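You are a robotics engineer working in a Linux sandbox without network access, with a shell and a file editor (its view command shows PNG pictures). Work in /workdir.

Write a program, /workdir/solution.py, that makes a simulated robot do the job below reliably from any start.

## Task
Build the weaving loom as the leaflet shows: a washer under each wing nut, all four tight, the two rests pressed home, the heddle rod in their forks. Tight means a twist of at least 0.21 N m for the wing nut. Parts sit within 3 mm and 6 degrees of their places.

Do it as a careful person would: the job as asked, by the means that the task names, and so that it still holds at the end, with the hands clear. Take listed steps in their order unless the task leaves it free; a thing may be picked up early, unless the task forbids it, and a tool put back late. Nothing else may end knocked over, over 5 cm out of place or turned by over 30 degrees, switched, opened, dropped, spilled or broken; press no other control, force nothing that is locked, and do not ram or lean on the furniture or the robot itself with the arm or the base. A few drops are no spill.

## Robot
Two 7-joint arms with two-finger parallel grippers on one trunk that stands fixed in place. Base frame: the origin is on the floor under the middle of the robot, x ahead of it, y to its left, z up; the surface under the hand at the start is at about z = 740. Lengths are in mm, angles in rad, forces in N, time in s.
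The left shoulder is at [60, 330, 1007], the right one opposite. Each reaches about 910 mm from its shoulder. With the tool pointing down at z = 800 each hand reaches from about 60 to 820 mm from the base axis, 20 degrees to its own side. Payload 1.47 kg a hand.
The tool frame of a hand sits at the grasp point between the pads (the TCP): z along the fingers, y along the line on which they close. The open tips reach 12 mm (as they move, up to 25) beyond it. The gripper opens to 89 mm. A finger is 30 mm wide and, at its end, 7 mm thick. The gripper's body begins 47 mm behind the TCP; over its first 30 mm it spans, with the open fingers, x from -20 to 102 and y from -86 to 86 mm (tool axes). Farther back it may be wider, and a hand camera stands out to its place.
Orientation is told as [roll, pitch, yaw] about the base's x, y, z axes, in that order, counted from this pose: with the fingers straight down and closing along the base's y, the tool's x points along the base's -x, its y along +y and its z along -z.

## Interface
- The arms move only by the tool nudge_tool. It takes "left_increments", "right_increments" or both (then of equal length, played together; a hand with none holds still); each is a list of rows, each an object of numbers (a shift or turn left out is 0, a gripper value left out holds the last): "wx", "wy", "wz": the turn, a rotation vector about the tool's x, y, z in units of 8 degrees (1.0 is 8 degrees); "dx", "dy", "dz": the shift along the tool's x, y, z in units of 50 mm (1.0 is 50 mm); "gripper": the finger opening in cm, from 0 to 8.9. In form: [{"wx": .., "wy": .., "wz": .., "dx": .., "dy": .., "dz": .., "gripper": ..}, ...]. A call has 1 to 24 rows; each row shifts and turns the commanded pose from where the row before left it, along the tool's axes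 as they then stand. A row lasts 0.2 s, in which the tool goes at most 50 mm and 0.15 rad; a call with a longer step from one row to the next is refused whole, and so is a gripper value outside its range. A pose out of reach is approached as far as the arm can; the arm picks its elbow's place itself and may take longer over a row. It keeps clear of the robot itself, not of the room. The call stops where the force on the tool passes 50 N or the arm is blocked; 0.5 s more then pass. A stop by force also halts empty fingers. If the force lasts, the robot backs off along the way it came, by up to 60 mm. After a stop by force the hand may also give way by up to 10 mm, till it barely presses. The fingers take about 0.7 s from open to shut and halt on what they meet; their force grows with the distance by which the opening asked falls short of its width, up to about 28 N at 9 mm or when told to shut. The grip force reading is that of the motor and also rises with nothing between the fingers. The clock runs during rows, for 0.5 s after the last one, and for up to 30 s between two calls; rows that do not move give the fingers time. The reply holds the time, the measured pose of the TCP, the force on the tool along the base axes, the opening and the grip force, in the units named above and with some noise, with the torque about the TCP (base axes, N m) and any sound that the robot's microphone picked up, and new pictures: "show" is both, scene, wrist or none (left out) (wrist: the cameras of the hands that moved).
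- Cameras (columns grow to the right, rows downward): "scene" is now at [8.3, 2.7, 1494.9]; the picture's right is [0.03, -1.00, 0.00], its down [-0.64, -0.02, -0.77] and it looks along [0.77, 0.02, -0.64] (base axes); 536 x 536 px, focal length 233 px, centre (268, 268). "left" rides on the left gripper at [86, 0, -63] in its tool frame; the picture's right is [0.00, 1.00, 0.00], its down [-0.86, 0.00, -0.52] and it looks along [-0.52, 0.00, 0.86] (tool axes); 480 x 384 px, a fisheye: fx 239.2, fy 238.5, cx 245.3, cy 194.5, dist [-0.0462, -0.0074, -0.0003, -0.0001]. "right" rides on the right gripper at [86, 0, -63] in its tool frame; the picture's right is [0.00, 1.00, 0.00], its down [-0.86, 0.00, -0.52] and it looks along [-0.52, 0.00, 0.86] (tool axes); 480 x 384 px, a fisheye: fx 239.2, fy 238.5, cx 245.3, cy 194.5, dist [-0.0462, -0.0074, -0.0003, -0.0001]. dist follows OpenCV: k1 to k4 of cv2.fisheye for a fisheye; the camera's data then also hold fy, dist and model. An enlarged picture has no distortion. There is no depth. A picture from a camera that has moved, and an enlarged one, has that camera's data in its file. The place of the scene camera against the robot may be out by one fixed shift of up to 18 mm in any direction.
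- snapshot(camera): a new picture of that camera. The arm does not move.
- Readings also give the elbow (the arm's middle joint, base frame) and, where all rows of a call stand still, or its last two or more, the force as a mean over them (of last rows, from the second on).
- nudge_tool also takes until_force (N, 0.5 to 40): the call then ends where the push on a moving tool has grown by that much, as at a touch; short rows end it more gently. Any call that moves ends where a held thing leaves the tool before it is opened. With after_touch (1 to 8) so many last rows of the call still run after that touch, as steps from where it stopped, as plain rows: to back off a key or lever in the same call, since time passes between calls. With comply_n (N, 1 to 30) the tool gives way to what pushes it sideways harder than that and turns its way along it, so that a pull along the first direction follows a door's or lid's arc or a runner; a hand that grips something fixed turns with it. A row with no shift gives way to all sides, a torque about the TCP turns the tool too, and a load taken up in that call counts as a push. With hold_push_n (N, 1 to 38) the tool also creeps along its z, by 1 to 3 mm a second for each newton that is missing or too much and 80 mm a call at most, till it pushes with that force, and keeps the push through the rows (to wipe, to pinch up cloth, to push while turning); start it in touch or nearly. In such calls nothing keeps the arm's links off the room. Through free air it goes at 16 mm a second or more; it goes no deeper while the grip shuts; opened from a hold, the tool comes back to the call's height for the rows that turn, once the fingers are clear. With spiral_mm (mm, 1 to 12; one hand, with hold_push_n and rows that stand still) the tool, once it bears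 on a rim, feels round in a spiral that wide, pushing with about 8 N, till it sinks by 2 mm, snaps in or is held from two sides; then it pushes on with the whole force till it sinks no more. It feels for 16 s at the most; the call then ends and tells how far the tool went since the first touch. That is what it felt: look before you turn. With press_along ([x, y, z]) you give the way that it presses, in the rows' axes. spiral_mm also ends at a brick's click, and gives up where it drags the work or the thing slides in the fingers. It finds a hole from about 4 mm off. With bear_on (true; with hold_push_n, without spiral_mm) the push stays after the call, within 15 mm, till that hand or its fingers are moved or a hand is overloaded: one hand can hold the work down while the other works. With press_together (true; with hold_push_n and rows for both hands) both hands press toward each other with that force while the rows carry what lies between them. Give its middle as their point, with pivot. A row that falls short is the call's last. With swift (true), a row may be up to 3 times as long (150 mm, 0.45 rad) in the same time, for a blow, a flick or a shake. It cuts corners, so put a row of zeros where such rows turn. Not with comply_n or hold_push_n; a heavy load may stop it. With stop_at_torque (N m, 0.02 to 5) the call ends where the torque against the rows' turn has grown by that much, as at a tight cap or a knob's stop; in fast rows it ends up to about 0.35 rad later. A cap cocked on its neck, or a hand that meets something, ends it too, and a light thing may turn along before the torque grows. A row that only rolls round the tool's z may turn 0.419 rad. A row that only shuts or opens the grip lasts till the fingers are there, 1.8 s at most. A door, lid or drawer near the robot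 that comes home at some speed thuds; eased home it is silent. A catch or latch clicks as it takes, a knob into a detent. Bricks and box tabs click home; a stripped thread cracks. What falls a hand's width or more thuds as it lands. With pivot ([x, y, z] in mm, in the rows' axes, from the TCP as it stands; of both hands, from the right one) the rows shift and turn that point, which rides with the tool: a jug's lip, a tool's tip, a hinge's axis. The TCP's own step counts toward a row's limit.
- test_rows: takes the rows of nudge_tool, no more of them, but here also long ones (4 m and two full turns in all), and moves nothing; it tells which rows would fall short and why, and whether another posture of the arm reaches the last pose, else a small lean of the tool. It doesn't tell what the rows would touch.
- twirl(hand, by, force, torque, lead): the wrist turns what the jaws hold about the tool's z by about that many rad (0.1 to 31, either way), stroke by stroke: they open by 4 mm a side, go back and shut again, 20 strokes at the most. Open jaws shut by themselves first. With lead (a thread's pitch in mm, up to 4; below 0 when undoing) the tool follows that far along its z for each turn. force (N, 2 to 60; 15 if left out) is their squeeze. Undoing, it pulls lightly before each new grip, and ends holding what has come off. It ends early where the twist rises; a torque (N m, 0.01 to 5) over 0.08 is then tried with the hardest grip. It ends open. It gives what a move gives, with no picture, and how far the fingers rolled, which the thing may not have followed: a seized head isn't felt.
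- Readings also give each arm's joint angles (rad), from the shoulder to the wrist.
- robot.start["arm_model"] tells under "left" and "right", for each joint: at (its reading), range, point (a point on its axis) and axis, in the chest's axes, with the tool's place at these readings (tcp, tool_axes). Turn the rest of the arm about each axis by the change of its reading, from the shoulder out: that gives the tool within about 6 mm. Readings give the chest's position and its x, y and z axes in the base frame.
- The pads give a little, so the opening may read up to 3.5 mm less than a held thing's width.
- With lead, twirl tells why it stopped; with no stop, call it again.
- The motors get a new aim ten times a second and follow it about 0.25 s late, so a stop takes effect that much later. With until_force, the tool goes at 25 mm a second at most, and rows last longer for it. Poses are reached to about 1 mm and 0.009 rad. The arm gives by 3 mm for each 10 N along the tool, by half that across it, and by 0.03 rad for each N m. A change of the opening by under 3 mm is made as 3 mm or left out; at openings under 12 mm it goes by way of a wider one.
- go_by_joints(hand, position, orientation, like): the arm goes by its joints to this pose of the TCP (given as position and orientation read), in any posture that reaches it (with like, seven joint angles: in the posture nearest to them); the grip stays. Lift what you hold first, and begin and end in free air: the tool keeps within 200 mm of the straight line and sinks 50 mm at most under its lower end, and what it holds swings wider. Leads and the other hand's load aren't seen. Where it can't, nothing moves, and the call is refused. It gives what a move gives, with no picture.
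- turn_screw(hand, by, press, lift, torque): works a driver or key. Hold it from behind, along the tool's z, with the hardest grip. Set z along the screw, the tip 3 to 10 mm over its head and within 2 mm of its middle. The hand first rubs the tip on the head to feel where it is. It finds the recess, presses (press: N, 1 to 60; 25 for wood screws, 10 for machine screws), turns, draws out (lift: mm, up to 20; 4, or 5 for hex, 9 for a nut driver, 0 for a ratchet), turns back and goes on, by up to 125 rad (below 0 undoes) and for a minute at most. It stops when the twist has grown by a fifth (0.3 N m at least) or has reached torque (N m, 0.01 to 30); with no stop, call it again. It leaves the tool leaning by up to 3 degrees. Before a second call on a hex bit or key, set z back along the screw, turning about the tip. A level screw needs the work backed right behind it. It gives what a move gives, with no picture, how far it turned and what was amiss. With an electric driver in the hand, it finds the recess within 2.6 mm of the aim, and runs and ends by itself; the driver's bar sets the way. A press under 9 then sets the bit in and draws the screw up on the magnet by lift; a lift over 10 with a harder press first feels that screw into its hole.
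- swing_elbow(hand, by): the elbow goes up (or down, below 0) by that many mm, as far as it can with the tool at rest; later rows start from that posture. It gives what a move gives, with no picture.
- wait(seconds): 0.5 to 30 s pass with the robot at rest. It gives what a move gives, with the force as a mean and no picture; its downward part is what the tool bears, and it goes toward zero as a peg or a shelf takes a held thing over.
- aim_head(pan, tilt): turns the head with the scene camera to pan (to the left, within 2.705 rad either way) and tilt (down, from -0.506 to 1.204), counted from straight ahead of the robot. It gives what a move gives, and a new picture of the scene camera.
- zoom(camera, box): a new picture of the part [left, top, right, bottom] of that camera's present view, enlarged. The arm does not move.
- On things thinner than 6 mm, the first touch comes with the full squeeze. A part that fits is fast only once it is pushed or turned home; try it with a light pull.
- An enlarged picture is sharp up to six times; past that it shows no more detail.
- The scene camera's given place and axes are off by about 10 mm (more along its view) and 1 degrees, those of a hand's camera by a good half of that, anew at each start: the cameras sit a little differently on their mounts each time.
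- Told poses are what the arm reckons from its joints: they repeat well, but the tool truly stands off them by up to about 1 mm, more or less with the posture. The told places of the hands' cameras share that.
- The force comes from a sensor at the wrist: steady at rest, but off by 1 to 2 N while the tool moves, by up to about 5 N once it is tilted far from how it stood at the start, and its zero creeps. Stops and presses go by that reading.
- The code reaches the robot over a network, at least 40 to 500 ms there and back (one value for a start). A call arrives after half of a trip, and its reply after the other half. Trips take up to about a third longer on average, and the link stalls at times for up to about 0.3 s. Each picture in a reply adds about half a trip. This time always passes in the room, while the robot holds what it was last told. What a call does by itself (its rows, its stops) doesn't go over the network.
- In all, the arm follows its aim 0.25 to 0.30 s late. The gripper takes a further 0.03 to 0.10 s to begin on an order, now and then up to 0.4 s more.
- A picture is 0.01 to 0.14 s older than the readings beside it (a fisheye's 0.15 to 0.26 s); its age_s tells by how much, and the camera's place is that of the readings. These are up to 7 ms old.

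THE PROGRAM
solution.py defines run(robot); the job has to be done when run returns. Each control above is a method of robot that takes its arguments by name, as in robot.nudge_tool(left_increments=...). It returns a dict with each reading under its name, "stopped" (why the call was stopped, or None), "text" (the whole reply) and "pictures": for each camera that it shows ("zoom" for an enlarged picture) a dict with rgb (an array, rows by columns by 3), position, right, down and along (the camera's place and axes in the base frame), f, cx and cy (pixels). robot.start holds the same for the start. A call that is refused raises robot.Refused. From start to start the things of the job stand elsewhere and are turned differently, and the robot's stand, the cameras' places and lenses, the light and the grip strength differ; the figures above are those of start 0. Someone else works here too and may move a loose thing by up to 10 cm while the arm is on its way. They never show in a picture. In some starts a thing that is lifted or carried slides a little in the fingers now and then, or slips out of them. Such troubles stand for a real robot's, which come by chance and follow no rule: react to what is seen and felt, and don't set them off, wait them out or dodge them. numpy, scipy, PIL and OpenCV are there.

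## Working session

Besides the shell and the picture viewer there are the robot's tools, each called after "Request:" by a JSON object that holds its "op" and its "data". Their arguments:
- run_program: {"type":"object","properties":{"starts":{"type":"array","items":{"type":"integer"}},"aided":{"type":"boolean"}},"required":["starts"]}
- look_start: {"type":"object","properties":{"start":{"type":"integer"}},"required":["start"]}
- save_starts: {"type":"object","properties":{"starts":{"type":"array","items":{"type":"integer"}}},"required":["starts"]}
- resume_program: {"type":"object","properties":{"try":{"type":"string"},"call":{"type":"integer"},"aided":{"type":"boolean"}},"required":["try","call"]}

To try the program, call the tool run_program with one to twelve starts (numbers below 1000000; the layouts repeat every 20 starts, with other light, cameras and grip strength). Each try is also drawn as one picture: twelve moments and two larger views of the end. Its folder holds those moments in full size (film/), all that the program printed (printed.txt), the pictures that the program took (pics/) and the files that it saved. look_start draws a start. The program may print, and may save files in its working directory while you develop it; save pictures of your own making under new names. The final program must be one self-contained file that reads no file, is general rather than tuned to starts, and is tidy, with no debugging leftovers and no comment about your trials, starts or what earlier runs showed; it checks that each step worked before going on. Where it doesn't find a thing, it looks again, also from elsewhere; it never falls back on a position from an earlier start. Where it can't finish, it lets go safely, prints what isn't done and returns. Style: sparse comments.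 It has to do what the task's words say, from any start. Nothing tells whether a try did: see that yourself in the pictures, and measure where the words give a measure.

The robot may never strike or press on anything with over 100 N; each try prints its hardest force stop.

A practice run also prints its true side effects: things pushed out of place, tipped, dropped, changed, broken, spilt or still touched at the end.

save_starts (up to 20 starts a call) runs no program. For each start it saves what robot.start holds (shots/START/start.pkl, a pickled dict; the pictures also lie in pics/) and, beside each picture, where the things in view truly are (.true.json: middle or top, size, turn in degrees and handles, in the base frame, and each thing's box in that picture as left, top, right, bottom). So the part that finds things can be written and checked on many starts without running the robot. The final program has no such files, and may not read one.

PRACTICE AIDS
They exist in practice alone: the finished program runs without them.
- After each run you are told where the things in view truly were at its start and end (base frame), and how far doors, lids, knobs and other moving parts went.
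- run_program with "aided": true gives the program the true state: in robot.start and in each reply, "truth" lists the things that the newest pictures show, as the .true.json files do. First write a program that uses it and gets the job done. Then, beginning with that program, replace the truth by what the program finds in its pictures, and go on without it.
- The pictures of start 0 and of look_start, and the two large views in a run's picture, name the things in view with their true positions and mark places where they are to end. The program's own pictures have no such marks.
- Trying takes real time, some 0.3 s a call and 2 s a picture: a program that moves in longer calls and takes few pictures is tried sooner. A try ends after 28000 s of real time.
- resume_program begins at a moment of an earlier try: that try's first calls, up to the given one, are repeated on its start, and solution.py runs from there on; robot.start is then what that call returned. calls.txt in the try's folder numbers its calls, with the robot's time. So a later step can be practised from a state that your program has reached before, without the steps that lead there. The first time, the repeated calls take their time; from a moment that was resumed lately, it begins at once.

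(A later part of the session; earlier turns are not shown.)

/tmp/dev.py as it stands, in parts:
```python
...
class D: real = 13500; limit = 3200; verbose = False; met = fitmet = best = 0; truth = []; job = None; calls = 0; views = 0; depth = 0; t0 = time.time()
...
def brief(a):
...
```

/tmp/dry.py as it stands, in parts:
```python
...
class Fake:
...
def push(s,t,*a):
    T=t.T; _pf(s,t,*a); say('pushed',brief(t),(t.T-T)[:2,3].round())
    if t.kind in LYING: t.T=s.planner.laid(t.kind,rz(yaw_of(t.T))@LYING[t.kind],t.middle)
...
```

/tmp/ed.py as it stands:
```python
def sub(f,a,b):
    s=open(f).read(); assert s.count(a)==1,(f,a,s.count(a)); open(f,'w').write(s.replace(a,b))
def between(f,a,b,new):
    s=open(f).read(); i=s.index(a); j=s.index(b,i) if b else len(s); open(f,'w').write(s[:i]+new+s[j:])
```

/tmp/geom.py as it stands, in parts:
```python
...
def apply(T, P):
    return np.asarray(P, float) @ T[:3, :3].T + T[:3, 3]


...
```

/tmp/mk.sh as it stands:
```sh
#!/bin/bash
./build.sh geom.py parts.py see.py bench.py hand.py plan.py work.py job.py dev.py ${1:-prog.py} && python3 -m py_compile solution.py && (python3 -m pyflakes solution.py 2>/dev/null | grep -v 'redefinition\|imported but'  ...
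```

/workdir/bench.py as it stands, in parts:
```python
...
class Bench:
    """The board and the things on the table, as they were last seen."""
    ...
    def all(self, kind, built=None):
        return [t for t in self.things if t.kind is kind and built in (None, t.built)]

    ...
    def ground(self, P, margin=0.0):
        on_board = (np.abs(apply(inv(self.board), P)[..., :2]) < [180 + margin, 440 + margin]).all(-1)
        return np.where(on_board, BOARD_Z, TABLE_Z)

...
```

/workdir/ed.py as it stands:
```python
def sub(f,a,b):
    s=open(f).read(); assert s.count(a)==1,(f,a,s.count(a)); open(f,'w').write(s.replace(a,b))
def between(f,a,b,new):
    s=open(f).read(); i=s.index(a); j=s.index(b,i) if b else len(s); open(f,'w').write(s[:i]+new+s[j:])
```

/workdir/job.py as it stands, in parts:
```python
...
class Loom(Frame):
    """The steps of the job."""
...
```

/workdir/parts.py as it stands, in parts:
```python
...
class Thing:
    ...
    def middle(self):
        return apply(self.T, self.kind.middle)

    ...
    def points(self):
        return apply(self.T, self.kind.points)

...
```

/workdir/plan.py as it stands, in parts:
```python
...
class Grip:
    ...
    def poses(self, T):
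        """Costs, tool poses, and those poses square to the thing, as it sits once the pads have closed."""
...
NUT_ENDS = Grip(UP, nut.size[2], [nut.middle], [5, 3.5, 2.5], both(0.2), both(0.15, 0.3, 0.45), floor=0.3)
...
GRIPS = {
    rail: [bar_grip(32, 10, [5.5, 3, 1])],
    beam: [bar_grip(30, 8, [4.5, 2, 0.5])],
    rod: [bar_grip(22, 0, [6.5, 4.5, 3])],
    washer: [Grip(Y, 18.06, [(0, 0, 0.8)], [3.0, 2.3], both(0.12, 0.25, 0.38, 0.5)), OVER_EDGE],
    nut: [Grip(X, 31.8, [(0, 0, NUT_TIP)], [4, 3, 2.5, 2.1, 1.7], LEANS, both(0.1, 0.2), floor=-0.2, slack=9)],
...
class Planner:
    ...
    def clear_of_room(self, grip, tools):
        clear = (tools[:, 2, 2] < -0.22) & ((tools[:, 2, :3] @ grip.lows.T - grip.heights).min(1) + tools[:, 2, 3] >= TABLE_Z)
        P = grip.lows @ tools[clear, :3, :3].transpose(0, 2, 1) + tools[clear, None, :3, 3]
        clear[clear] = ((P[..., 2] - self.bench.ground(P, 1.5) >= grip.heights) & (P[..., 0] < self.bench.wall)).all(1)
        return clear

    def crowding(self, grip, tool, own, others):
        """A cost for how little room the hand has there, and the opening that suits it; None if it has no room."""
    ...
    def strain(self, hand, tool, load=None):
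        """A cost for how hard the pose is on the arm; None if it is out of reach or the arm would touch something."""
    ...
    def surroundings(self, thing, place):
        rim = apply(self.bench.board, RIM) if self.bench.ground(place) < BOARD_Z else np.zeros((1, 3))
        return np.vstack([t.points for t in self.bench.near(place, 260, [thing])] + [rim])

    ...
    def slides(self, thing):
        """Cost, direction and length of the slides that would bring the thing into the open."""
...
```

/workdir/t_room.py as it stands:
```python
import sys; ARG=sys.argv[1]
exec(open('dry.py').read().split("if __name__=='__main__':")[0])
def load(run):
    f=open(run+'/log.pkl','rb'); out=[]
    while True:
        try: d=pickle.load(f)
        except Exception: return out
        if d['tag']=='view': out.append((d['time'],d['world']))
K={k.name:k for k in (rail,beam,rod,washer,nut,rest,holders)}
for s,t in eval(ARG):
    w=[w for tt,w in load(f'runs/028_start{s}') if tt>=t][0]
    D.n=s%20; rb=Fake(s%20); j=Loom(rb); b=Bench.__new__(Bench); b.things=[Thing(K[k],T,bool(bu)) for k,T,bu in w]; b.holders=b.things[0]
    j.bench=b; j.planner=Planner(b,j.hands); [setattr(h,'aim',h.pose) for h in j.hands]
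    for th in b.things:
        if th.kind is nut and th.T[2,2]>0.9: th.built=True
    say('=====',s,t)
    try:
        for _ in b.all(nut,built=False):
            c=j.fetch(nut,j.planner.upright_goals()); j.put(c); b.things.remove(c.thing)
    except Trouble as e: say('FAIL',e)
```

```bash
cd /workdir && cat > t_257.py <<'EOF'
import sys
exec(open('dry.py').read().split("if __name__=='__main__':")[0])
def load(run):
    f=open(run+'/log.pkl','rb'); out=[]
    while True:
        try: d=pickle.load(f)
        except Exception: return out
        if d['tag']=='view': out.append((d['time'],d['world']))
K={k.name:k for k in (rail,beam,rod,washer,nut,rest,holders)}
s,t=257,888
w=[w for tt,w in load(f'runs/028_start{s}') if tt>=t][0]
D.n=s%20; rb=Fake(s%20); j=Loom(rb); b=Bench.__new__(Bench); b.things=[Thing(K[k],T,bool(bu)) for k,T,bu in w]; b.holders=b.things[0]
j.bench=b; j.planner=p=Planner(b,j.hands); [setattr(h,'aim',h.pose) for h in j.hands]
o=sys.stdout.write
for th in b.things: o(brief(th)+str(th.built)+'\n')
th=[t for t in b.all(nut,built=False) if t.middle[0]<320][0]
o(f'low {th.points[:,2].min()} ground {b.ground(th.middle)}\n')
for grip in GRIPS[nut]+[NUT_ENDS]:
    n=c=r=0; ok=[]
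    others=p.surroundings(th,th.middle)
    for costs,tools,sq in grip.poses(th.T):
        n+=len(tools); k=np.flatnonzero(p.clear_of_room(grip,tools)); c+=len(k)
        for i in k:
            if p.crowding(grip,tools[i],apply(th.T,th.kind.points[::3]),others):
                r+=1
                for h in j.hands:
                    st=p.strain(h,tools[i])
                    if st is not None: ok.append((round(costs[i]+st,1),h.name,tools[i][:3,2].round(2).tolist(),tools[i][:3,0].round(2).tolist()))
    o(f'{n} {c} {r} {len(ok)} {sorted(ok)[:4]}\n')
o(str(p.push([th]))+'\n')
o(str([(round(c,1),d.round(1).tolist(),l) for c,d,l in p.slides(th)][:8]))
EOF
python3 t_257.py 2>&1 | tail -32; sed -n 1,140p hand.py
```

```text
<holders [640.2  69.1 749. ] yaw -0.1 tilt 0.0>True
<rail [677.1  99.6 748.8] yaw -91.3 tilt 0.0>True
<rail [494.6 102.1 748.8] yaw 89.0 tilt 0.0>True
<beam [588.2 218.8 768.8] yaw -0.8 tilt 0.0>True
<beam [583.5 -17.1 768.8] yaw 179.2 tilt 0.0>True
<washer [679.7 217.5 784.8] yaw 0.0 tilt 0.0>True
<washer [496.7 220.1 784.8] yaw 0.0 tilt 0.0>True
<washer [674.5 -18.4 784.8] yaw 0.0 tilt 0.0>True
<washer [492.5 -15.8 784.8] yaw 0.0 tilt 0.0>True
<wing nut [679.7 217.5 786.4] yaw 88.7 tilt 0.0>True
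<heddle rod [ 629.4 -119.   761.2] yaw -0.1 tilt 0.9>False
<wing nut [288.8  62.5 749.5] yaw -8.2 tilt 119.0>False
<wing nut [289.4  58.6 749. ] yaw -10.4 tilt 116.1>False
<rest [ 638.6 -398.5  750.2] yaw -26.7 tilt 76.8>False
<rest [ 560.  -349.1  757. ] yaw 143.2 tilt 89.8>False
<wing nut [ 691.7 -224.7  756.2] yaw 157.5 tilt 98.6>False
low 740.0 ground 740.0
4250 72 0 0 []
360 14 0 0 []
None
[(np.float64(-2.3), [1.0, 0.0, 0.0], 20), (np.float64(-2.6), [1.0, 0.0, 0.0], 40), (np.float64(-5.2), [1.0, 0.0, 0.0], 60), (np.float64(-2.3), [0.9, 0.4, 0.0], 20), (np.float64(-4.3), [0.9, 0.4, 0.0], 40), (np.float64(-5.3), [0.9, 0.4, 0.0], 60), (np.float64(-2.6), [0.7, 0.7, 0.0], 20), (np.float64(-4.9), [0.7, 0.7, 0.0], 40)]from bench import *
from itertools import chain

DOWN = np.diag([-1.0, 1.0, -1.0])
LIKED = np.array([0.3, 0.4, 0.0, 1.3, 0.0, 0.9, 0.0])
SEEDS = [LIKED, LIKED + [0, 0, 0, 0.8, 1.5, 0, -2.2], LIKED + [0, 0, 0, 0.8, -1.5, 0, 2.2]]
SWING_Z = BOARD_Z + 90


def pointing(yaw, pitch=0.0):
    """Tool axes: at yaw 0 the camera is on the far side; pitch leans the hand back from its camera."""
    return rz(yaw + np.pi) @ DOWN @ turn([0, pitch, 0])


def lifted(T, height):
    return shifted(T, height * UP)


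class Arm:
    def __init__(self, model, chest):
        self.at, self.range = np.array(model['at']), np.array(model['range'])
        self.point, self.axis = np.array(model['point']) + chest, unit(model['axis'])
        self.tool = frame(Rot.from_matrix(np.transpose(model['tool_axes'])).as_matrix(), np.add(model['tcp'], chest))
        self.shoulder = self.point[0]
        self.wrist = apply(inv(self.tool), self.point[5])
        self.span = 648.9
        self.solved = {}

    def forward(self, q):
        T, points, axes = np.eye(4), [], []
        for R, p, a in zip(turn(self.axis * (q - self.at)[:, None]), self.point, self.axis):
            points.append(T[:3, :3] @ p + T[:3, 3]), axes.append(T[:3, :3] @ a)
            T = T @ frame(R, p - R @ p)
        return T @ self.tool, np.array(points), np.array(axes)

    def balls(self, q):
        """Centres and radii of balls that hold the forearm and the wrist."""
        T, points, axes = self.forward(q)
        wrist, hinge, z = points[5], axes[5], T[:3, 2]
        back = axes[4] * np.sign(axes[4] @ (points[3] - wrist))
        top = T[:3, 3] + z * self.wrist[2]
        centres = [wrist - 15 * hinge, wrist + 55 * hinge, wrist + 90 * back + 45 * hinge, wrist + 180 * back + 15 * hinge,
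                   wrist + 260 * back, top, top + 60 * z, top + 120 * z]
        return np.array(centres), np.array([48, 48, 55, 55, 55, 48, 45, 45.0])

    def slack(self, T):
        """How much farther the arm could stretch at this pose."""
        z = T[..., :3, 2]
        d = T[..., :3, 3] + z * self.wrist[2] - self.shoulder
        along = (d * z).sum(-1)
        return self.span - np.hypot(along, np.sqrt((d * d).sum(-1) - along ** 2) - np.hypot(*self.wrist[:2]))

    def solve(self, goal, q, liked=None, rounds=50):
        q = np.array(q, float)
        for i in range(rounds):
            T, points, axes = self.forward(q)
            e = np.r_[(goal[:3, 3] - T[:3, 3]) / 300, Rot.from_matrix(goal[:3, :3] @ T[:3, :3].T).as_rotvec()]
            settling = liked is not None and i < rounds // 2
            if not settling and np.linalg.norm(e) < 1e-3:
                return q
            J = np.vstack([np.cross(axes, T[:3, 3] - points).T / 300, axes.T])
            back = J.T @ np.linalg.inv(J @ J.T + 5e-4 * np.eye(6))
            d = back @ e
            if settling:
                d += 0.3 * (np.eye(7) - back @ J) @ (liked - q)
            q = np.clip(q + d / max(1, np.abs(d).max() / 0.4), self.range[:, 0] + 0.05, self.range[:, 1] - 0.05)
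        return None

    def ease(self, q):
        """Above 0 where the joints have room, and the wrist and elbow stay clear of the table and the trunk."""
        elbow, wrist = self.forward(q)[1][[3, 5]]
        return min(250 * (np.minimum(q - self.range[:, 0], self.range[:, 1] - q).min() - 0.22), wrist[2] - TABLE_Z - 100,
                   elbow[2] - TABLE_Z - 250, np.hypot(*elbow[:2]) - 220, np.hypot(*wrist[:2]) - 260, wrist[0] - 150)

    def posture(self, goal, ease=0):
        """Joint angles near the pose with at least that ease, or None."""
        key = (ease, *np.r_[goal[:3, 3] / 20, goal[:3, 0] * 12, goal[:3, 2] * 12].round())
        if self.slack(goal) < 5:
            return None
        if key not in self.solved:
            found = (self.solve(goal, seed, LIKED) for seed in SEEDS)
            self.solved[key] = next((q for q in found if q is not None and self.ease(q) > ease), None)
        return self.solved[key]


class Hand:
    def __init__(self, robot, state, name):
        self.robot, self.state, self.name = robot, state, name
        self.side = 1 if name == 'left' else -1
        self.arm = Arm(state['arm_model'][name], state['chest position'])
        self.lens = View(state['pictures'][name])
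        self.mount = inv(self.pose) @ self.lens.told
        self.fix, self.cast = np.eye(4), np.zeros(2)
        self.aim, self.rested = self.pose, True
        self.load, self.grasp = None, None
        self.in_air, self.snaps = self.felt, 0

    def reading(self, what):
        return np.array(self.state[f'{self.name}_{what}'], float)

    @property
    def pose(self):
        return frame(Rot.from_euler('xyz', self.reading('orientation')).as_matrix() @ DOWN, self.reading('position'))

    @property
    def opening(self):
        return float(self.reading('gripper_width'))

    @property
    def joints(self):
        return self.reading('joint angles')

    @property
    def felt(self):
        """The force on the tool, and the twist against a screw's tightening."""
        return np.r_[self.reading('wrist_force'), self.reading('ft_torque')[2]]

    @property
    def borne(self):
        return self.felt - self.in_air

    @property
    def winding(self):
        """The last joint's angle, counted so that it falls as a screw is tightened."""
        return -self.joints[6] * np.sign(self.arm.axis[6] @ self.arm.tool[:3, 2])

    def call(self, control, **args):
        """Tells why the move ended early, if it did."""
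        try:
            reply = getattr(self.robot, control)(**args)
        except self.robot.Refused as refusal:
            self.aim = self.pose
            raise Refusal(str(refusal))
        self.state.update(reply)
        off = inv(self.aim) @ self.pose
        give = np.linalg.norm(self.reading('wrist_force'))
        if reply['stopped'] or np.linalg.norm(off[:3, 3]) > 2.5 + 0.4 * give or angle_of(off[:3, :3]) > 0.025 + 0.002 * give:
            self.aim = self.pose
        self.rested = False
        self.snaps += 'snap' in reply['text'].partition('heard')[2]
```

```bash
cd /workdir && ./ev 028_start257 800 1000 | cut -c1-230 | head -70; cat bench.py
```

```text
809 inspect v135 r <nut [330.7 14.2 740.] yaw 27.1 tilt 0.0> met 0.72
809 clasp <[331. 14. 749.] right c0.2 w2+14 p-0/r-0->p-0 [675. -19. 797.]>
813 lower -0.66
817 regard v136 r w 2.8 [0.1 -0.1 33.2] yaw -0.4 tilt 179.8 met 0.66
820 PRINT a nut has slipped out of the hand [88.7, 0.0]
839 locate v137 [0.3 -0.8 0.2 0.3]
862 audit [] built 9 [[1.0, -1.4], [1.9, -1.4]]
862 STEP start_nut 1 r5026
862 study <nut [691.6 -226.2 756.2] yaw 157.3 tilt 99.1>
887 study <nut [288.8 62.5 749.5] yaw -8.2 tilt 119.0>
887 PRINT the right hand cannot reach [229. 66. 843.] [88.7, 88.7]
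906 locate v161 [-0.2 -2.2 -0.1 -4.8]
930 audit [] built 9 [[1.2, -1.0], [1.1, -1.0]]
930 STEP start_nut 1 r5253
930 study <nut [287.7 60.9 749.] yaw -9.7 tilt 116.5>
930 PRINT the left hand cannot reach [230. 67. 847.] [88.7, 88.7]
954 locate v183 [0.5 -0.2 0.4 0.2]
975 audit [] built 9 [[0.8, -0.9], [1.0, -0.9]]
975 STEP start_nut 1 r5401
975 study <nut [288.3 62.4 748.8] yaw -13.5 tilt 113.2>
975 PRINT the left hand cannot reach [231. 68. 847.] [88.7, 88.7]
997 locate v205 [0.2 -1. -0.3 -0.7]

from see import *


def levelled(thing):
    """Its pose, with the axes that are nearly level made so."""
    R = thing.T[:3, :3]
    for k in (0, 1):
        if abs(R[2, k]) < 0.045:
            R = turn(np.cross(R[:, k], unit(R[:, k] * [1, 1, 0]))) @ R
    return frame(R, thing.middle - R @ thing.kind.middle)


def nearer_way(T, like):
    return min((T, T @ HALF), key=lambda option: angle_of(option[:3, :3].T @ like[:3, :3]))


def bluer_than_table(view, P, table):
    uv = view.project(table)
    warmth = view.hues(uv)[view.inside(uv) & (sample(view.smooth, uv).mean(-1) > 40)].sum(-1)
    return np.clip((np.percentile(warmth, 65) - 0.18 - view.hues(view.project(P)).sum(-1)) / 0.1, -1, 1)


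class Bench:
    """The board and the things on the table, as they were last seen."""

    def __init__(self, views):
        P = grid(np.arange(250, 1000, 6.0), np.arange(-650, 800, 6.0), BOARD_Z)
        level = top_view(views, P, lambda view, Q: bluer_than_table(view, Q, P))
        score, place, yaw = best_bar(level, P, 360, 880, np.radians(np.arange(-12, 13, 2)), rim=120)
        if score < 0.2:
            raise Trouble('the board is not in sight')
        self.holders = Thing(holders, frame(rz(yaw), place), built=True)
        self.things = [self.holders]

    @property
    def board(self):
        return self.holders.T

    @property
    def wall(self):
        """Where the things that stand behind the board begin."""
        return self.board[0, 3] + 183

    def cast(self, views):
        """The board's hues in these views."""
        P = apply(self.board, grid(np.linspace(-160, 160, 30), np.linspace(-420, 420, 70), 0).reshape(-1, 3))
        hues = np.vstack([view.hues(view.project(P))[view.sees(P)] + view.cast for view in views])
        return np.median(hues[hues.sum(1) < np.percentile(hues.sum(1), 75)], 0)

    def all(self, kind, built=None):
        return [t for t in self.things if t.kind is kind and built in (None, t.built)]

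    def near(self, point, distance, skip=()):
        return [t for t in self.things if t not in skip and t.gap(point)[0] < distance]

    def ground(self, P, margin=0.0):
        on_board = (np.abs(apply(inv(self.board), P)[..., :2]) < [180 + margin, 440 + margin]).all(-1)
        return np.where(on_board, BOARD_Z, TABLE_Z)

    def height_over_support(self, thing, skip):
        P = thing.points
        height = (P[:, 2] - self.ground(P, -0.8)).min()
        in_hole = np.linalg.norm((P[:, None] - apply(self.board, HOLDER_HOLES))[..., :2], axis=2).min(1) < 5.5
        for other in self.near(thing.middle, thing.kind.radius, [thing, *skip]):
            Q = P[~in_hole] if other is self.holders else P
            if other.gap(Q).min() < 3:
                height = min([height] + [h for h in np.arange(-6, 3.1, 0.5) if other.gap(Q - h * UP).min() < -0.7][:1])
        return height

    def fit(self, views, thing, spread, reach, skip=(), axes=None, **how):
        """The thing's pose after a fit to the edges in these views, and the share of its edges that were met."""
        others = self.near(thing.middle, thing.kind.radius + 50, [thing, *skip])
        views = [v.behind(others) for v in views if v.inside(v.project(thing.points[::20])).any()]
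        centred = frame(axes, thing.middle)

        def moved(x):
            return centred @ nudged(np.eye(4), x) @ inv(centred) @ thing.T

        x, met = fit(lambda x: [(v, thing.kind.shape, moved(x)) for v in views], spread, reach, **how)
        return moved(x), met

    def held_pose(self, views, thing, pinched):
        """The pose of a thing between the fingers, where it may have slid or turned, and how sure that is."""
        axes, long = views[0].tool[:3, :3], thing.kind.radius > 60
        spread = [0.7, 0.7, 0.5, 1, 1, 1] if pinched else [2, 1, 2] + ([2, 4, 2] if long else [10, 12, 10])
        far, step = (9, 4) if long else (2.5, 2 if pinched else 4)
        starts = [(0, 0, 2, 0.6), (0, 0, 2, 0), (1.3, 0, 1, 0), (-1.3, 0, 1, 0), (0, 0, 2 * far, 0.6), (0, 0, 2 * far, 0)]
        starts += [(x * far, z * far / 2, far, 0) for x, z in ((1, 0), (-1, 0), (0, 1), (0, -1))]
        best = thing.T, 0.0
        for x, z, reach, tinted in starts:
            trial = Thing(thing.kind, shifted(thing.T, axes @ [x, 0, z]))
            wide = np.array(spread) * (3 if reach > far else 1)
            trial.T = self.fit(views, trial, wide, reach, [thing], axes, step=step, rounds=8, tinted=tinted)[0]
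            T, met = self.fit(views, trial, spread, 1.2, [thing], axes, tinted=0)
            best = (T, met) if met > best[1] + 0.05 else best
            if best[1] > 0.8:
                return best
        if thing.kind in (nut, rest) and not pinched:
            trial = self.best_pose(views, thing.kind, thing.middle, [thing], held=True)[0]
            T, met = self.fit(views, trial, spread, 1.2, [thing], axes, tinted=0)
            best = (nearer_way(T, thing.T), met) if met > best[1] + 0.05 else best
        overlap = agreement(views[0], Thing(thing.kind, best[0]), []) if thing.kind in (nut, rest) else 0
        return best[0], max(best[1], np.sqrt(best[1] * overlap))

    def close_pose(self, views, thing):
        """The pose of a bar or a washer that lies near where it was, and the share of its edges that were met."""
        flat = [0, 0, 0] if thing.kind is washer else [3, 3, 3] if thing.kind is not rod else [0, 0, 3]
        shifts = [np.zeros(3)] + [r * rz(k * np.pi / 3) @ X for r in (2.5, 5) for k in range(6) if thing.kind is washer]
        best = thing.T, 0.0
        for shift in shifts:
            trial = Thing(thing.kind, shifted(thing.T, shift))
            trial.T = self.fit(views, trial, [5, 5, 1.5] + flat, 6 if thing.kind.radius > 60 else 2, [thing])[0]
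            trial.T, met = self.fit(views, trial, [2, 2, 1.2] + flat, 1.5, [thing], tinted=0.6)
            afloat = trial.T, met - 0.15
            trial.T = levelled(trial)
            self.set_down(trial, views[0], 4, [thing])
            found = self.fit(views, trial, [2, 2, 0.7, 0.2, 0.2, flat[2]], 1.5, [thing], tinted=0.6)
            best = max(best, found, afloat, key=lambda f: f[1])
            if best[1] > 0.75:
                break
        return best

    def set_down(self, thing, view, limit, skip=()):
        """Slides the thing along the line of sight until it bears on what is under it."""
        sight = unit(thing.middle - view.T[:3, 3])
        height = self.height_over_support(thing, skip)
        if abs(height) < limit and sight[2] < -0.4:
            thing.T = frame(p=-sight * height / sight[2]) @ thing.T
            return 0.0
        return height

    def best_pose(self, views, kind, middle, skip=(), slack=8.0, guesses=(), held=False):
        """The small part of that kind near the point, in whichever way it lies, and how sure that is."""
        known = self.near(middle, 90, skip)

        def score(thing, spread, reach, **how):
            thing.T, met = self.fit(views, thing, spread, reach, skip, **how)
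            return met * np.mean([agreement(view, thing, known) for view in views])

        found = []
        for view in views:
            for T in match(view, kind, middle, known, slack):
                thing = Thing(kind, T)
                if not held:
                    self.set_down(thing, view, kind.radius, skip)
                found.append(thing)
        found += [Thing(kind, T) for T in guesses]
        found.sort(key=lambda thing: -score(thing, [3, 3, 3, 20, 20, 20], 0.09 * kind.radius, step=6, rounds=5))
        ranked = []
        turned_over = [Thing(kind, t.T @ frame(turn(np.pi * X), REST_H * UP)) for t in found[:2] if kind is rest and t.T[2, 2] < -0.9]
        for thing in found[:3] + turned_over:
            sure = score(thing, [4, 4, 4, 10, 10, 10], 1.2)
            if not held:
                thing.T = levelled(thing)
                off = self.set_down(thing, views[0], 5 if len(views) == 1 else 2, skip)
                sure *= 0.7 if off else 1
            ranked.append((thing, sure))
        return max(ranked, key=lambda f: f[1])

    def search(self, views, kind, count, corner, extent):
        """Looks in that stretch of the table for so many more things of the kind, and adds those that it finds."""
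        cell = 3.0 if kind.radius > 60 else 1.5
        height = {rail: 17, beam: 14, rod: 11}.get(kind, 7)
        P = grid(*(np.arange(c, c + e, cell) for c, e in zip(corner, extent)), BOARD_Z + height)
        finder = self.find_bars if kind.radius > 60 else self.find_washers if kind is washer else self.find_small
        found = []
        for thing in finder(views, kind, P) if count else ():
            self.things.append(thing)
            found.append(thing)
            if len(found) == count:
                break
        return found

    def colour_map(self, views, kind, P):
        return top_view(views, P, lambda view, P: evidence(view, kind, P, self.things))

    def find_bars(self, views, kind, P):
        level = self.colour_map(views, kind, P)
        length = 170 if kind is rod else kind.size[0]
        for _ in range(5):
            score, place, yaw = best_bar(level, P, length, kind.size[1], np.radians(np.arange(0, 180, 4)))
            if score < 0.35:
                return
            thing = Thing(kind, frame(rz(yaw), [*place[:2], self.ground(place) - kind.shape.V[:, 2].min()]))
            thing.T, _ = self.fit(views, thing, [8, 8, 1, 0.5, 0.5, 5], 8, step=8)
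            thing.T, met = self.fit(views, thing, [4, 4, 3, 3, 3, 2], 3, step=8)
            if met > 0.4:
                self.set_down(thing, self.views_of(views, thing.middle)[0], 6)
                yield thing
            level[thing.gap(P * [1, 1, 0] + thing.middle * UP).reshape(level.shape) < 6] = 0

    def views_of(self, views, point):
        """The best view of the point, and one from elsewhere if that is nearly as good."""
        def worth(view):
            rim = np.abs(2 * view.project(point) / view.size - 1).max() + 70 * view.scale(point) / view.size[0]
            return view.sees(point[None])[0] * view.scale(point) * min(1, 2 - rim) ** 4 * unit(view.T[:3, 3] - point)[2]

        best, *others = sorted(views, key=worth, reverse=True)
        return [best] + [v for v in others if worth(v) > 0.3 * worth(best) and np.linalg.norm(v.T[:3, 3] - best.T[:3, 3]) > 40][:1]

    def find_small(self, views, kind, P):
        level = self.colour_map(views, kind, P).clip(0)
        disc = cv2.getStructuringElement(cv2.MORPH_ELLIPSE, (int(1.05 * kind.radius) | 1,) * 2).astype(np.float32)
        doubtful = []
        for _ in range(kind.count + 4):
            share = cv2.filter2D(level, -1, disc / disc.sum())
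            if share.max() < 0.1:
                break
            place = P[np.unravel_index(share.argmax(), share.shape)]
            best = self.views_of(views, place)
            view = best[0]
            thing, sure = self.best_pose(best, kind, place, slack=0.4 * kind.radius)
            if sure < 0.35:
                raised = view.on_plane(view.project(place), place[2] + 0.8 * kind.radius)
                thing, sure = max((thing, sure), self.best_pose(best, kind, raised, slack=0.4 * kind.radius), key=lambda f: f[1])
            if sure > 0.35:
                level[covered(view, [(kind.shape, thing.T)], view.project(P), int(4 * view.scale(place)))] = 0
                yield thing
            else:
                level[np.linalg.norm(P - place, axis=-1) < 0.8 * kind.radius] = 0
                doubtful.append((sure, thing))
        for sure, thing in sorted(doubtful, key=lambda f: -f[0]):
            if sure > 0.1:
                yield thing

    def find_washers(self, views, kind, P):
        peaks = []
        for view in views:
            corners = view.on_plane(box((0, view.size[0]), (0, view.size[1]), (0,))[:, :2], P[0, 0, 2])
            low, high = np.maximum(corners.min(0), P[0, 0]), np.minimum(corners.max(0), P[-1, -1])
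            if (high - low)[:2].min() > 30:
                Q = grid(np.arange(low[0], high[0], 0.8), np.arange(low[1], high[1], 0.8), P[0, 0, 2])
                score = ring_map(view, Q)
                tops = (score == cv2.dilate(score, np.ones((15, 15), np.uint8))) & (score > 0.6)
                peaks += [(s, p, view) for s, p in zip(score[tops], Q[tops])]
        for _, place, view in sorted(peaks, key=lambda f: -f[0])[:30]:
            thing = Thing(kind, frame(self.board[:3, :3], place))
            self.set_down(thing, view, 20)
            if all(np.linalg.norm((t.middle - thing.middle)[:2]) > 9 for t in self.all(washer)):
                thing.T, met = self.fit([view], thing, [3, 3, 0.3, 0, 0, 0], 2, step=2)
                if met > 0.6:
                    yield thing
```

```bash
cd /workdir && grep -n -A9 'stock' runs/028_start257/dev.log | grep -E 'stock|wing nut' | cut -c1-150 | head -36; ls runs/028_start257 | head -20
```

```text
2:  53.5 #48 stock board [640.23  69.07 749.     0.     0.    -0.21] [  3.14   0.63 -18.33   0.77   0.66   0.45] [-6.06 -6.94  2.16  0.68  0.57  0.55]
8-  53.5 #48     <wing nut [ 736.8 -300.   759.3] yaw 34.6 tilt 115.0> False
9-  53.5 #48     <wing nut [ 741.3 -240.5  757.9] yaw -173.1 tilt 115.5> False
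10-  53.5 #48     <wing nut [ 547.8 -256.2  758. ] yaw -28.5 tilt 116.4> False
11-  53.5 #48     <wing nut [ 692.5 -225.7  756.2] yaw 157.5 tilt 98.9> False
215: 862.6 #567  stock board [640.23  69.07 749.     0.     0.    -0.21] [  3.14   0.63 -18.33   0.77   0.66   0.45] [-6.06 -6.94  2.16  0.68  0.57  0
220- 862.6 #567      <wing nut [679.7 217.5 786.4] yaw 88.7 tilt 0.0> True
222- 862.6 #567      <wing nut [ 691.6 -226.2  756.2] yaw 157.3 tilt 99.1> False
223- 862.6 #567      <wing nut [288.8  62.5 749.5] yaw -8.2 tilt 119.0> False
224- 862.6 #567      <wing nut [289.4  58.6 749. ] yaw -10.4 tilt 116.1> False
240: 930.3 #612  stock board [640.23  69.07 749.     0.     0.    -0.21] [  3.14   0.63 -18.33   0.77   0.66   0.45] [-6.06 -6.94  2.16  0.68  0.57  0
245- 930.3 #612      <wing nut [679.6 216.9 786.4] yaw 88.7 tilt 0.0> True
247- 930.3 #612      <wing nut [287.7  60.9 749. ] yaw -9.7 tilt 116.5> False
248- 930.3 #612      <wing nut [ 736.5 -299.9  758.9] yaw 37.1 tilt 117.2> False
249- 930.3 #612      <wing nut [ 689.8 -225.   756.6] yaw 157.3 tilt 95.6> False
263: 975.7 #648  stock board [640.23  69.07 749.     0.     0.    -0.21] [  3.14   0.63 -18.33   0.77   0.66   0.45] [-6.06 -6.94  2.16  0.68  0.57  0
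268- 975.7 #648      <wing nut [679.8 217.3 786.8] yaw 88.7 tilt 0.0> True
270- 975.7 #648      <wing nut [288.3  62.4 748.8] yaw -13.5 tilt 113.2> False
271- 975.7 #648      <wing nut [ 737.1 -300.   759.3] yaw 34.9 tilt 115.3> False
272- 975.7 #648      <wing nut [ 691.5 -225.1  756.1] yaw 157.6 tilt 98.5> False
286:1022.7 #684  stock board [640.23  69.07 749.     0.     0.    -0.21] [  3.14   0.63 -18.33   0.77   0.66   0.45] [-6.06 -6.94  2.16  0.68  0.57  0
291-1022.7 #684      <wing nut [679.4 217.5 786.6] yaw 88.7 tilt 0.0> True
293-1022.7 #684      <wing nut [287.3  61.1 746.5] yaw -9.5 tilt 116.7> False
294-1022.7 #684      <wing nut [ 691.8 -226.4  756.3] yaw 156.9 tilt 99.5> False
308:1066.2 #720  stock board [640.23  69.07 749.     0.     0.    -0.21] [  3.14   0.63 -18.33   0.77   0.66   0.45] [-6.06 -6.94  2.16  0.68  0.57  0
313-1066.2 #720      <wing nut [679.7 216.5 786.6] yaw 88.7 tilt 0.0> True
315-1066.2 #720      <wing nut [288.1  61.  749. ] yaw -9.6 tilt 117.0> False
316-1066.2 #720      <wing nut [ 736.6 -299.9  758.9] yaw 37.2 tilt 117.5> False
317-1066.2 #720      <wing nut [ 690.3 -225.   756.1] yaw 158.4 tilt 95.8> False
331:1111.3 #756  stock board [640.23  69.07 749.     0.     0.    -0.21] [  3.14   0.63 -18.33   0.77   0.66   0.45] [-6.06 -6.94  2.16  0.68  0.57  0
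336-1111.3 #756      <wing nut [679.6 217.1 786.6] yaw 88.7 tilt 0.0> True
338-1111.3 #756      <wing nut [288.3  62.5 748.9] yaw -13.2 tilt 113.9> False
339-1111.3 #756      <wing nut [ 737.1 -300.5  759.2] yaw 35.0 tilt 115.4> False
340-1111.3 #756      <wing nut [ 691.3 -225.5  756.2] yaw 157.3 tilt 98.8> False
354:1157.5 #792  stock board [640.23  69.07 749.     0.     0.    -0.21] [  3.14   0.63 -18.33   0.77   0.66   0.45] [-6.06 -6.94  2.16  0.68  0.57  0
359-1157.5 #792      <wing nut [679.3 217.4 786.6] yaw 88.7 tilt 0.0> True
calls.txt
dev.log
film
film.png
log.pkl
pics
printed.txt
solution.py
state_106.pkl
state_117.pkl
state_150.pkl
state_185.pkl
state_211.pkl
state_243.pkl
state_270.pkl
state_300.pkl
state_313.pkl
state_358.pkl
state_421.pkl
state_432.pkl
```

```bash
cd /workdir && cat see.py; sed -n 140,344p hand.py
```

```text
from parts import *
from functools import lru_cache
from numpy.lib.stride_tricks import sliding_window_view

CELLS = 20


def grid(xs, ys, z):
    x, y = np.meshgrid(xs, ys, indexing='ij')
    return np.stack([x, y, np.full(x.shape, z)], -1)


def silhouette(shape, uv, size):
    """The area that the shape covers, from the pixels of its corners."""
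    mask, first = np.zeros(size[::-1], np.uint8), 0
    uv = np.int32(np.clip(uv, -4000, 4000) * 16)
    for part in shape.parts:
        cv2.fillConvexPoly(mask, cv2.convexHull(uv[first:first + len(part)]), 1, shift=4)
        first += len(part)
    return mask


def covered(view, items, uv, grow=1):
    """Which of these pixels show one of the (shape, pose) items."""
    mask = np.zeros(view.size[::-1], np.uint8)
    for shape, T in items:
        corners = apply(T, shape.V)
        if apply(inv(view.T), corners)[:, 2].min() > 5:
            mask |= silhouette(shape, view.project(corners), view.size)
    return sample(cv2.dilate(mask, np.ones((2 * grow + 1,) * 2, np.uint8)), uv) > 0


def evidence(view, kind, P, known):
    """For each point: 1 where the view shows the kind's colour, -1 where it shows another, 0 where it cannot tell."""
    uv = view.project(P)
    level = 2 * kind.colour(view.hues(uv)) - 1
    alike = covered(view, [(t.kind.shape, t.T) for t in known if t.kind.colour is kind.colour], uv, 2)
    behind = covered(view, [(t.kind.shape, t.T) for t in known] + view.hidden_by[:1], uv)
    return np.float32(np.where(behind, np.maximum(level, 0), level) * (view.inside(uv) & ~alike))


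def top_view(views, P, level):
    """A map over the points, each taken from the view that has it nearest and most in the middle."""
    out, best = np.full(P.shape[:2], -1, np.float32), np.zeros(P.shape[:2])
    for view in views:
        uv = view.project(P)
        worth = view.inside(uv) * (1.3 - np.abs(2 * uv / view.size - 1).max(-1)) / ((P - view.T[:3, 3]) ** 2).sum(-1) ** 2
        use = worth > best
        use[use] = ~covered(view, view.hidden_by[:1], uv[use]) if use.any() else False
        if use.any():
            out[use], best[use] = level(view, P[use]), worth[use]
    return out


def best_bar(level, P, length, width, yaws, rim=8.0):
    """Score, place and yaw of the rectangle that stands out most on the map."""
    cell = P[1, 0, 0] - P[0, 0, 0]
    n = int(np.hypot(length, width) / 2 + rim) // int(cell) + 1
    spread = grid(*[np.arange(-n, n + 1) * cell] * 2, 0)
    found = []
    for yaw in yaws:
        outside = (np.abs(spread @ rz(yaw))[..., :2] - [length / 2, width / 2]).max(-1)
        inner, outer = outside < 0, (outside > 3) & (outside < 3 + rim)
        score = cv2.filter2D(level, -1, np.float32(inner / inner.sum() - 0.4 * outer / outer.sum()), borderType=cv2.BORDER_REPLICATE)
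        found.append((score.max() / 1.4, P[np.unravel_index(score.argmax(), score.shape)], yaw))
    return max(found, key=lambda f: f[0])


@lru_cache(None)
def templates(kind):
    """The kind's silhouettes in all its turns, as a camera 200 mm away sees them."""
    i = np.arange(220) + 0.5
    tilt, around = np.arccos(1 - 2 * i / len(i)), np.pi * (1 + 5 ** 0.5) * i
    turns = np.concatenate([Rot.from_euler('ZYZ', np.stack([around, tilt, np.full(len(i), roll)], 1)).as_matrix()
                            for roll in np.arange(14) * np.pi / 14])
    masks = []
    for R in turns:
        corners = (kind.shape.V - kind.middle) @ R.T
        uv = corners[:, :2] * 200 / (200 + corners[:, 2:]) * CELLS / kind.radius + CELLS
        fine = silhouette(kind.shape, 2 * uv + 0.5, (4 * CELLS + 2,) * 2)
        masks.append(fine.reshape(2 * CELLS + 1, 2, -1, 2).sum((1, 3), dtype=np.uint8).ravel())
    return turns, np.array(masks)


def same_turn(A, B, within):
    return min(angle_of(A.T @ B), angle_of(A.T @ B @ rz(np.pi))) < within


def match(view, kind, middle, known, slack=8.0, keep=10):
    """The poses near that point whose silhouettes best cover the kind's colour."""
    along = unit(middle - view.T[:3, 3])
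    right = unit(np.cross(view.T[:3, 1], along))
    axes = np.stack([right, np.cross(along, right), along], 1)
    cell = kind.radius / CELLS
    n = int(slack / cell) + 1
    spread = grid(*[np.arange(-CELLS - n, CELLS + n + 1) * cell] * 2, 0).transpose(1, 0, 2)
    patch = evidence(view, kind, middle + spread @ axes.T, known)
    windows = sliding_window_view(patch, (2 * CELLS + 1,) * 2).reshape((2 * n + 1) ** 2, -1).T
    turns, masks = templates(kind)
    scores = np.vstack([np.float32(chunk) @ windows for chunk in np.array_split(masks, 8)])
    poses = []
    for k in np.argsort(-scores.max(1))[:400]:
        R = axes @ turns[k]
        if not any(same_turn(R, T[:3, :3], 0.4) for T in poses):
            row, column = divmod(scores[k].argmax(), 2 * n + 1)
            poses.append(frame(R, middle + axes @ [column - n, row - n, 0] * cell - R @ kind.middle))
            if len(poses) == keep:
                break
    return poses


def agreement(view, thing, known):
    """How well the thing's silhouette and the patch of its colour overlap, from 0 to 1."""
    kind, eye = thing.kind, view.T[:3, 3]
    across = unit(np.cross(view.T[:3, 1], thing.middle - eye))
    axes = np.stack([across, unit(np.cross(thing.middle - eye, across)), np.zeros(3)])
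    P = thing.middle + grid(*[np.linspace(-1.15, 1.15, 70) * kind.radius] * 2, 0) @ axes
    level = evidence(view, kind, P, known)
    inside = covered(view, [(kind.shape, thing.T)], view.project(P), 0)
    near = cv2.dilate(np.uint8(inside), np.ones((13, 13), np.uint8)) > 0
    hit, empty, left = level[inside].clip(0).sum(), -level[inside].clip(None, 0).sum(), level[near & ~inside].clip(0).sum()
    return hit / (hit + empty + 0.5 * left + 0.1 * inside.sum() + 1e-6)


def ring_map(view, P):
    """How much a washer's two rims stand out around each point of the map."""
    cell = P[1, 0, 0] - P[0, 0, 0]
    uv = view.project(P)
    shade = np.log(sample(view.smooth, uv) + 15)
    r = np.linalg.norm(grid(*[np.arange(-int(13 / cell), int(13 / cell) + 1) * cell] * 2, 0), axis=-1)

    def step(a, b):
        return cv2.filter2D(shade, -1, np.float32(a / a.sum() - b / b.sum()))

    outer, inner = step((r > 7) & (r < 8.6), (r > 9.6) & (r < 11.2)), step((r > 3.9) & (r < 5.5), r < 2.8)
    body = np.float32((r > 4.2) & (r < 8.2))
    mean = cv2.filter2D(shade, -1, body / body.sum())
    mottle = np.sqrt(np.maximum(cv2.filter2D(shade ** 2, -1, body / body.sum()) - mean ** 2, 0).sum(-1))
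    return np.minimum(np.linalg.norm(outer, axis=-1), np.linalg.norm(inner, axis=-1)) / (mottle + 0.05) * view.inside(uv, 20)
        self.snaps += 'snap' in reply['text'].partition('heard')[2]
        if self.load:
            self.load.T = self.pose @ self.grasp
            if 'left the tool' in (reply['stopped'] or ''):
                name, self.load = self.load.kind.name, None
                raise Lost(f'a {name} has slipped out of the hand')
        return reply['stopped'] or ('the arm leant on something' if 'leant on' in reply['text'] else None)

    def way(self, start, goal, step):
        """Poses along a straight line, turning evenly."""
        spin = Rot.from_matrix(goal[:3, :3] @ start[:3, :3].T).as_rotvec()
        shift = goal[:3, 3] - start[:3, 3]
        n = int(np.ceil(max(np.linalg.norm(shift) / step, np.linalg.norm(spin) / 0.14, 1e-3)))
        return [frame(turn(spin * s) @ start[:3, :3], start[:3, 3] + shift * s) for s in np.arange(1, n + 1) / n]

    def follow(self, poses, pause=0, openings=None, **how):
        """Plays the poses, then that many still rows, with openings by row; tells why the hand stopped, if it did."""
        poses = poses + poses[-1:] * pause
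        for first in range(0, len(poses), 24):
            rows = []
            for i, T in enumerate(poses[first:first + 24], first):
                d = inv(self.aim) @ T
                values = np.r_[d[:3, 3] / 50, Rot.from_matrix(d[:3, :3]).as_rotvec() / np.radians(8)].round(6)
                rows.append({k: float(v) for k, v in zip(('dx', 'dy', 'dz', 'wx', 'wy', 'wz'), values) if v})
                if i in (openings or {}):
                    rows[-1]['gripper'] = float(np.clip(openings[i], 0, 89)) / 10
                rows[-1] = rows[-1] or {'dz': 0.0}
                self.aim = T
            stopped = self.call('nudge_tool', **{f'{self.name}_increments': rows}, **how)
            if stopped:
                return stopped
        self.rested = pause > 1
        return None

    def move(self, *goals, step=40.0, **how):
        poses = [self.aim]
        for goal in goals:
            poses += self.way(poses[-1], goal, step)
        return self.follow(poses[1:], **how)

    def shift(self, by, **how):
        return self.move(shifted(self.aim, by), **how)

    def rolled(self, angle, step=0.41, about=(0, 0, 0)):
        """The poses of a turn about the tool's own axis, or one beside it."""
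        n, centre = int(np.ceil(abs(angle) / step + 1e-6)), frame(p=about)
        return [self.aim @ centre @ frame(rz(angle * s)) @ inv(centre) for s in np.arange(1, n + 1) / n]

    def wound(self, angle, step=0.41):
        return self.rolled(self.winding - angle, step)

    def settle(self, goal, within=0.35, lever=30.0):
        """Works off what the joints leave short of the pose."""
        for _ in range(4):
            off = goal[:3, :3] @ self.pose[:3, :3].T
            miss = goal[:3, 3] - self.pose[:3, 3]
            if max(np.linalg.norm(miss[:2]), abs(miss[2]) / 2, lever * angle_of(off)) < within:
                break
            self.move(frame(off @ self.aim[:3, :3], self.aim[:3, 3] + miss), pause=1)

    def wring(self, push, rolls):
        """Presses straight down with that force while it turns by these angles, and then eases off."""
        arm = (self.pose[:3, 3] - self.arm.shoulder) * [1, 1, 0] / 640
        give = np.diag([0.3, 0.3, 0.72 * arm @ arm]) + 0.27 * (np.outer(arm, UP) + np.outer(UP, arm))
        sunk = np.zeros(3)
        for roll in chain((0, 0), rolls):
            miss = self.borne[:3] - push * UP
            shift = give @ miss / max(1, np.abs(miss).max() / 14)
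            self.insist(self.move(shifted(self.aim, shift) @ frame(rz(roll)), step=4, pause=1))
            sunk += shift
        twist = self.borne[3]
        self.move(shifted(self.aim, -sunk) @ frame(rz(-0.06 * twist)), step=5)
        self.aim = self.pose
        return twist

    def grip(self, opening):
        stopped = self.follow([self.aim], openings={0: opening})
        self.rested = True
        return stopped

    def rest(self):
        if not self.rested:
            self.follow([self.aim])
            self.rested = True

    def above(self, T, height):
        """The pose so much higher, drawn in as far as the arm's reach asks."""
        T = lifted(T, height)
        while self.arm.slack(T) < 6:
            T = shifted(T, 2 * unit((self.arm.shoulder - T[:3, 3]) * [1, 1, 0.2]))
        return T

    def outline(self):
        """The corners of the hand and its load, in tool axes."""
        corners = [box(*b) for b in hand_boxes(self.opening)]
        return np.vstack(corners + ([apply(self.grasp, self.load.kind.shape.V)] if self.load else []))

    def route(self, a, b, wall, depth=3):
        """Postures by which the joints go from a to b in nearly straight legs, high enough and short of the wall."""
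        outline, path, low, far = self.outline(), [], [], []
        for q in np.linspace(a, b, 13):
            T, (centres, radii) = self.arm.forward(q)[0], self.arm.balls(q)
            swept = apply(T, outline)
            path.append(T)
            low.append(SWING_Z - min(swept[:, 2].min(), (centres[:, 2] - radii).min()))
            far.append(max(swept[:, 0].max(), (centres[:, 0] + radii).max()) - wall + 15)
        line = np.array(path)[:, :3, 3] - path[0][:3, 3]
        stray = np.linalg.norm(line - np.linspace(0, line[-1], 13), axis=1).max()
        if depth == 0 or (stray < 140 and max(low) < max(low[0], low[-1], 10) + 8 and max(far) < max(far[0], far[-1], -2) + 2
                          and line[:, 2].min() > min(line[-1, 2], 0) - 30):
            return [b]
        middle = self.arm.solve(self.above(shifted(path[6], -max(max(far) + 10, 0) * X), max(max(low), 0)), (a + b) / 2)
        middle = (a + b) / 2 if middle is None else middle
        return self.route(a, middle, wall, depth - 1) + self.route(middle, b, wall, depth - 1)

    def swing(self, posture, wall):
        for q in self.route(self.joints, posture, wall):
            self.aim = T = self.arm.forward(q)[0]
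            stopped = self.call('go_by_joints', hand=self.name, position=T[:3, 3].tolist(), like=q.tolist(),
                                orientation=Rot.from_matrix(T[:3, :3] @ DOWN).as_euler('xyz').tolist())
            self.aim = self.pose
            self.insist(stopped)

    def travel(self, goal, wall=np.inf, opening=None):
        """Goes up, over by the joints, and down to the pose, keeping on this side of the wall."""
        like = next((q for q in (self.arm.posture(goal, ease) for ease in (0, -40)) if q is not None), None)
        if like is None:
            raise Trouble(f'the {self.name} hand cannot reach {goal[:3, 3].round()}')
        off = inv(self.aim) @ goal
        if np.linalg.norm(off[:3, 3]) > 50 or angle_of(off[:3, :3]) > 0.35 or np.abs(like - self.joints).max() > 0.5:
            start, end = (self.above(T, max(SWING_Z - apply(T, self.outline())[:, 2].min(), 0)) for T in (self.aim, goal))
            if start[2, 3] > self.aim[2, 3] + 5:
                self.insist(self.move(start, step=30))
            exact = self.arm.solve(end, like)
            like = like if exact is None else exact
            try:
                self.swing(like, wall)
            except Refusal:
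                self.insist(self.move(self.above(self.aim, 60)))
                self.swing(self.arm.posture(frame(pointing(0), [450, 300 * self.side, 960])), wall)
                self.swing(like, wall)
        self.insist(self.move(goal, step=30, pause=2, openings=None if opening is None else {0: opening}))

    def insist(self, stopped):
        if stopped:
            raise Trouble(f'the {self.name} hand was stopped: {stopped}')

    def view(self, picture):
        view = View(picture, self.fix, self.cast)
        view.tool = view.told @ inv(self.mount)
        body = [box(*b) for b in hand_boxes(self.opening)[[0, 2, 7, 10]]]
        view.hidden_by = [(Shape(finger_parts(self.opening) + body), view.tool)]
        view.margin = 0.3 if self.opening < 5 else 1.5
        return view

    def zoom(self, left, top, right, bottom):
        self.rest()
        self.in_air = self.felt
        reply = self.robot.zoom(camera=self.name, box=[int(left), int(top), int(right), int(bottom)])
        return self.view(reply['pictures']['zoom'])

    def look(self, points, margin=8.0):
        """An enlarged picture that holds these points with a margin in mm."""
        self.rest()
        self.lens.T = self.pose @ self.mount @ self.fix
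        points = np.reshape(points, (-1, 3))
        uv = self.lens.project(points)
        half = np.clip(np.ptp(uv, axis=0).max() / 2 + margin * self.lens.scale(points.mean(0)), 36, 150)
        centre = np.clip((uv.min(0) + uv.max(0)) / 2, half, self.lens.size - half)
        return self.zoom(*(centre - half), *(centre + half))

    def eye_pose(self, target, yaw, height):
        """The upright pose that has the camera so high over the target."""
        R = pointing(yaw)
        return frame(R, target + height * UP - R @ self.mount[:3, 3])

    def study_fingers(self):
        """Finds how the camera sits on its mount from the outlines of the fingers."""
        self.travel(frame(pointing(-self.side * 1.9, 0.85), [370, 400 * self.side, 890]))
        self.fingers = []
        for opening, area in ((89, (120, 134, 370, 384)), (50, (150, 194, 340, 384)), (20, (160, 200, 330, 370))):
            self.grip(opening)
            view = self.zoom(*area)
            view.hidden_by = []
            self.fingers.append((view, finger_shape(self.opening)))
        tries = []
        for x, y in ((0, 0), (6, 0), (-6, 0), (0, 7), (0, -7)):
            tries.append(self.fit_mount(frame(p=[x, y, 0]), 9))
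            if tries[-1][-1] > 0.9:
                break
        self.fix = self.fit_mount(max(tries, key=lambda found: found[-1])[0], 1)[0]

    def fit_mount(self, fix, reach, stands=(), board=np.eye(4)):
        """The camera's mount and the board's pose that best suit the fingers and these sets of views."""
        def place(x):
            to_told = inv(nudged(fix, x))
            items = [(v, shape, v.T @ to_told @ inv(self.mount)) for v, shape in self.fingers]
            for k, views in enumerate(stands):
                error = nudged(views[0].tool, x[9 + 6 * k:]) @ inv(views[0].tool)
                seen = to_told @ inv(views[0].told) @ error @ nudged(board, np.r_[x[6:8], 0, 0, 0, x[8]])
                items += [(v, shape, v.T @ seen) for v in views for shape in (BOARD, FIXTURES)]
            return items

        x, met = fit(place, [8, 8, 8, 1, 1, 1, 8, 8, 2] + [0.5, 0.5, 0.7, 0.12, 0.12, 0.12] * len(stands), reach, rounds=7)
        return nudged(fix, x), nudged(board, np.r_[x[6:8], 0, 0, 0, x[8]]), met
```

```bash
cd /workdir && python3 - <<'EOF'
from ed import *
sub('bench.py', """        for thing in finder(views, kind, P) if count else ():
            self.things.append(thing)
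            found.append(thing)
""", """        for thing in finder(views, kind, P) if count else ():
            if all(np.linalg.norm(t.middle - thing.middle) > 8 for t in self.all(kind)):
                self.things.append(thing)
                found.append(thing)
""")
EOF
./mk.sh; python3 t_room.py "[(257,950)]" 2>&1 | tail -3; cut -c1-200 tmp/dry/dev.log | grep -v 'inspect\|regard\|lower' | head -30
```

```text
   0.0 #0 ===== 257 950
   0.0 #0 study <wing nut [287.7  60.9 749. ] yaw -9.7 tilt 116.5>
  15.3 #0    v-2 met 0.00 <wing nut [287.7  60.9 749. ] yaw -9.7 tilt 116.5>
  15.3 #0 study <wing nut [ 736.5 -299.9  758.9] yaw 37.1 tilt 117.2>
  27.2 #0    v-2 met 0.00 <wing nut [ 736.5 -299.9  758.9] yaw 37.1 tilt 117.2>
  27.2 #0 study <wing nut [ 689.8 -225.   756.6] yaw 157.3 tilt 95.6>
  32.6 #0    v-2 met 0.00 <wing nut [ 689.8 -225.   756.6] yaw 157.3 tilt 95.6>
  32.6 #0 first_carry .. .. .. -> (<[ 687. -233.  756.] right c4.4 w32+9 p-0/r-7->p59 [329. -83. 744.]> True) 17.7s
  38.7 #0 clasp <[ 687. -233.  756.] right c3.1 w32+9 p-0/r-7->p59 [329. -83. 744.]>
  46.1 #0  grip 22.8 31.8
  48.3 #0 put <[ 687. -233.  801.] right c3.1 w32+9 p-0/r-7->p59 [329. -83. 744.]>
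  69.9 #0 first_carry .. .. .. -> (<[ 732. -294.  755.] right c4.8 w32+9 p0/r-3->p76 [328. -85. 745.]> True) 0.3s
  77.5 #0 clasp <[ 732. -294.  755.] right c3.3 w32+9 p0/r-3->p76 [328. -85. 745.]>
  84.9 #0  grip 22.8 31.8
  87.1 #0 put <[ 731. -294.  800.] right c3.3 w32+9 p0/r-3->p76 [328. -85. 745.]>
 102.1 #0 first_carry .. .. .. -> (<[289.  69. 745.] right c4.9 w32+9 p0/r0->p75 [328. -85. 745.]> True) 0.1s
 111.3 #0 clasp <[289.  69. 745.] right c3.4 w32+9 p0/r0->p75 [328. -85. 745.]>
 118.7 #0  grip 22.8 31.8
 120.9 #0 put <[289.  69. 790.] right c3.4 w32+9 p0/r0->p75 [328. -85. 745.]>
```

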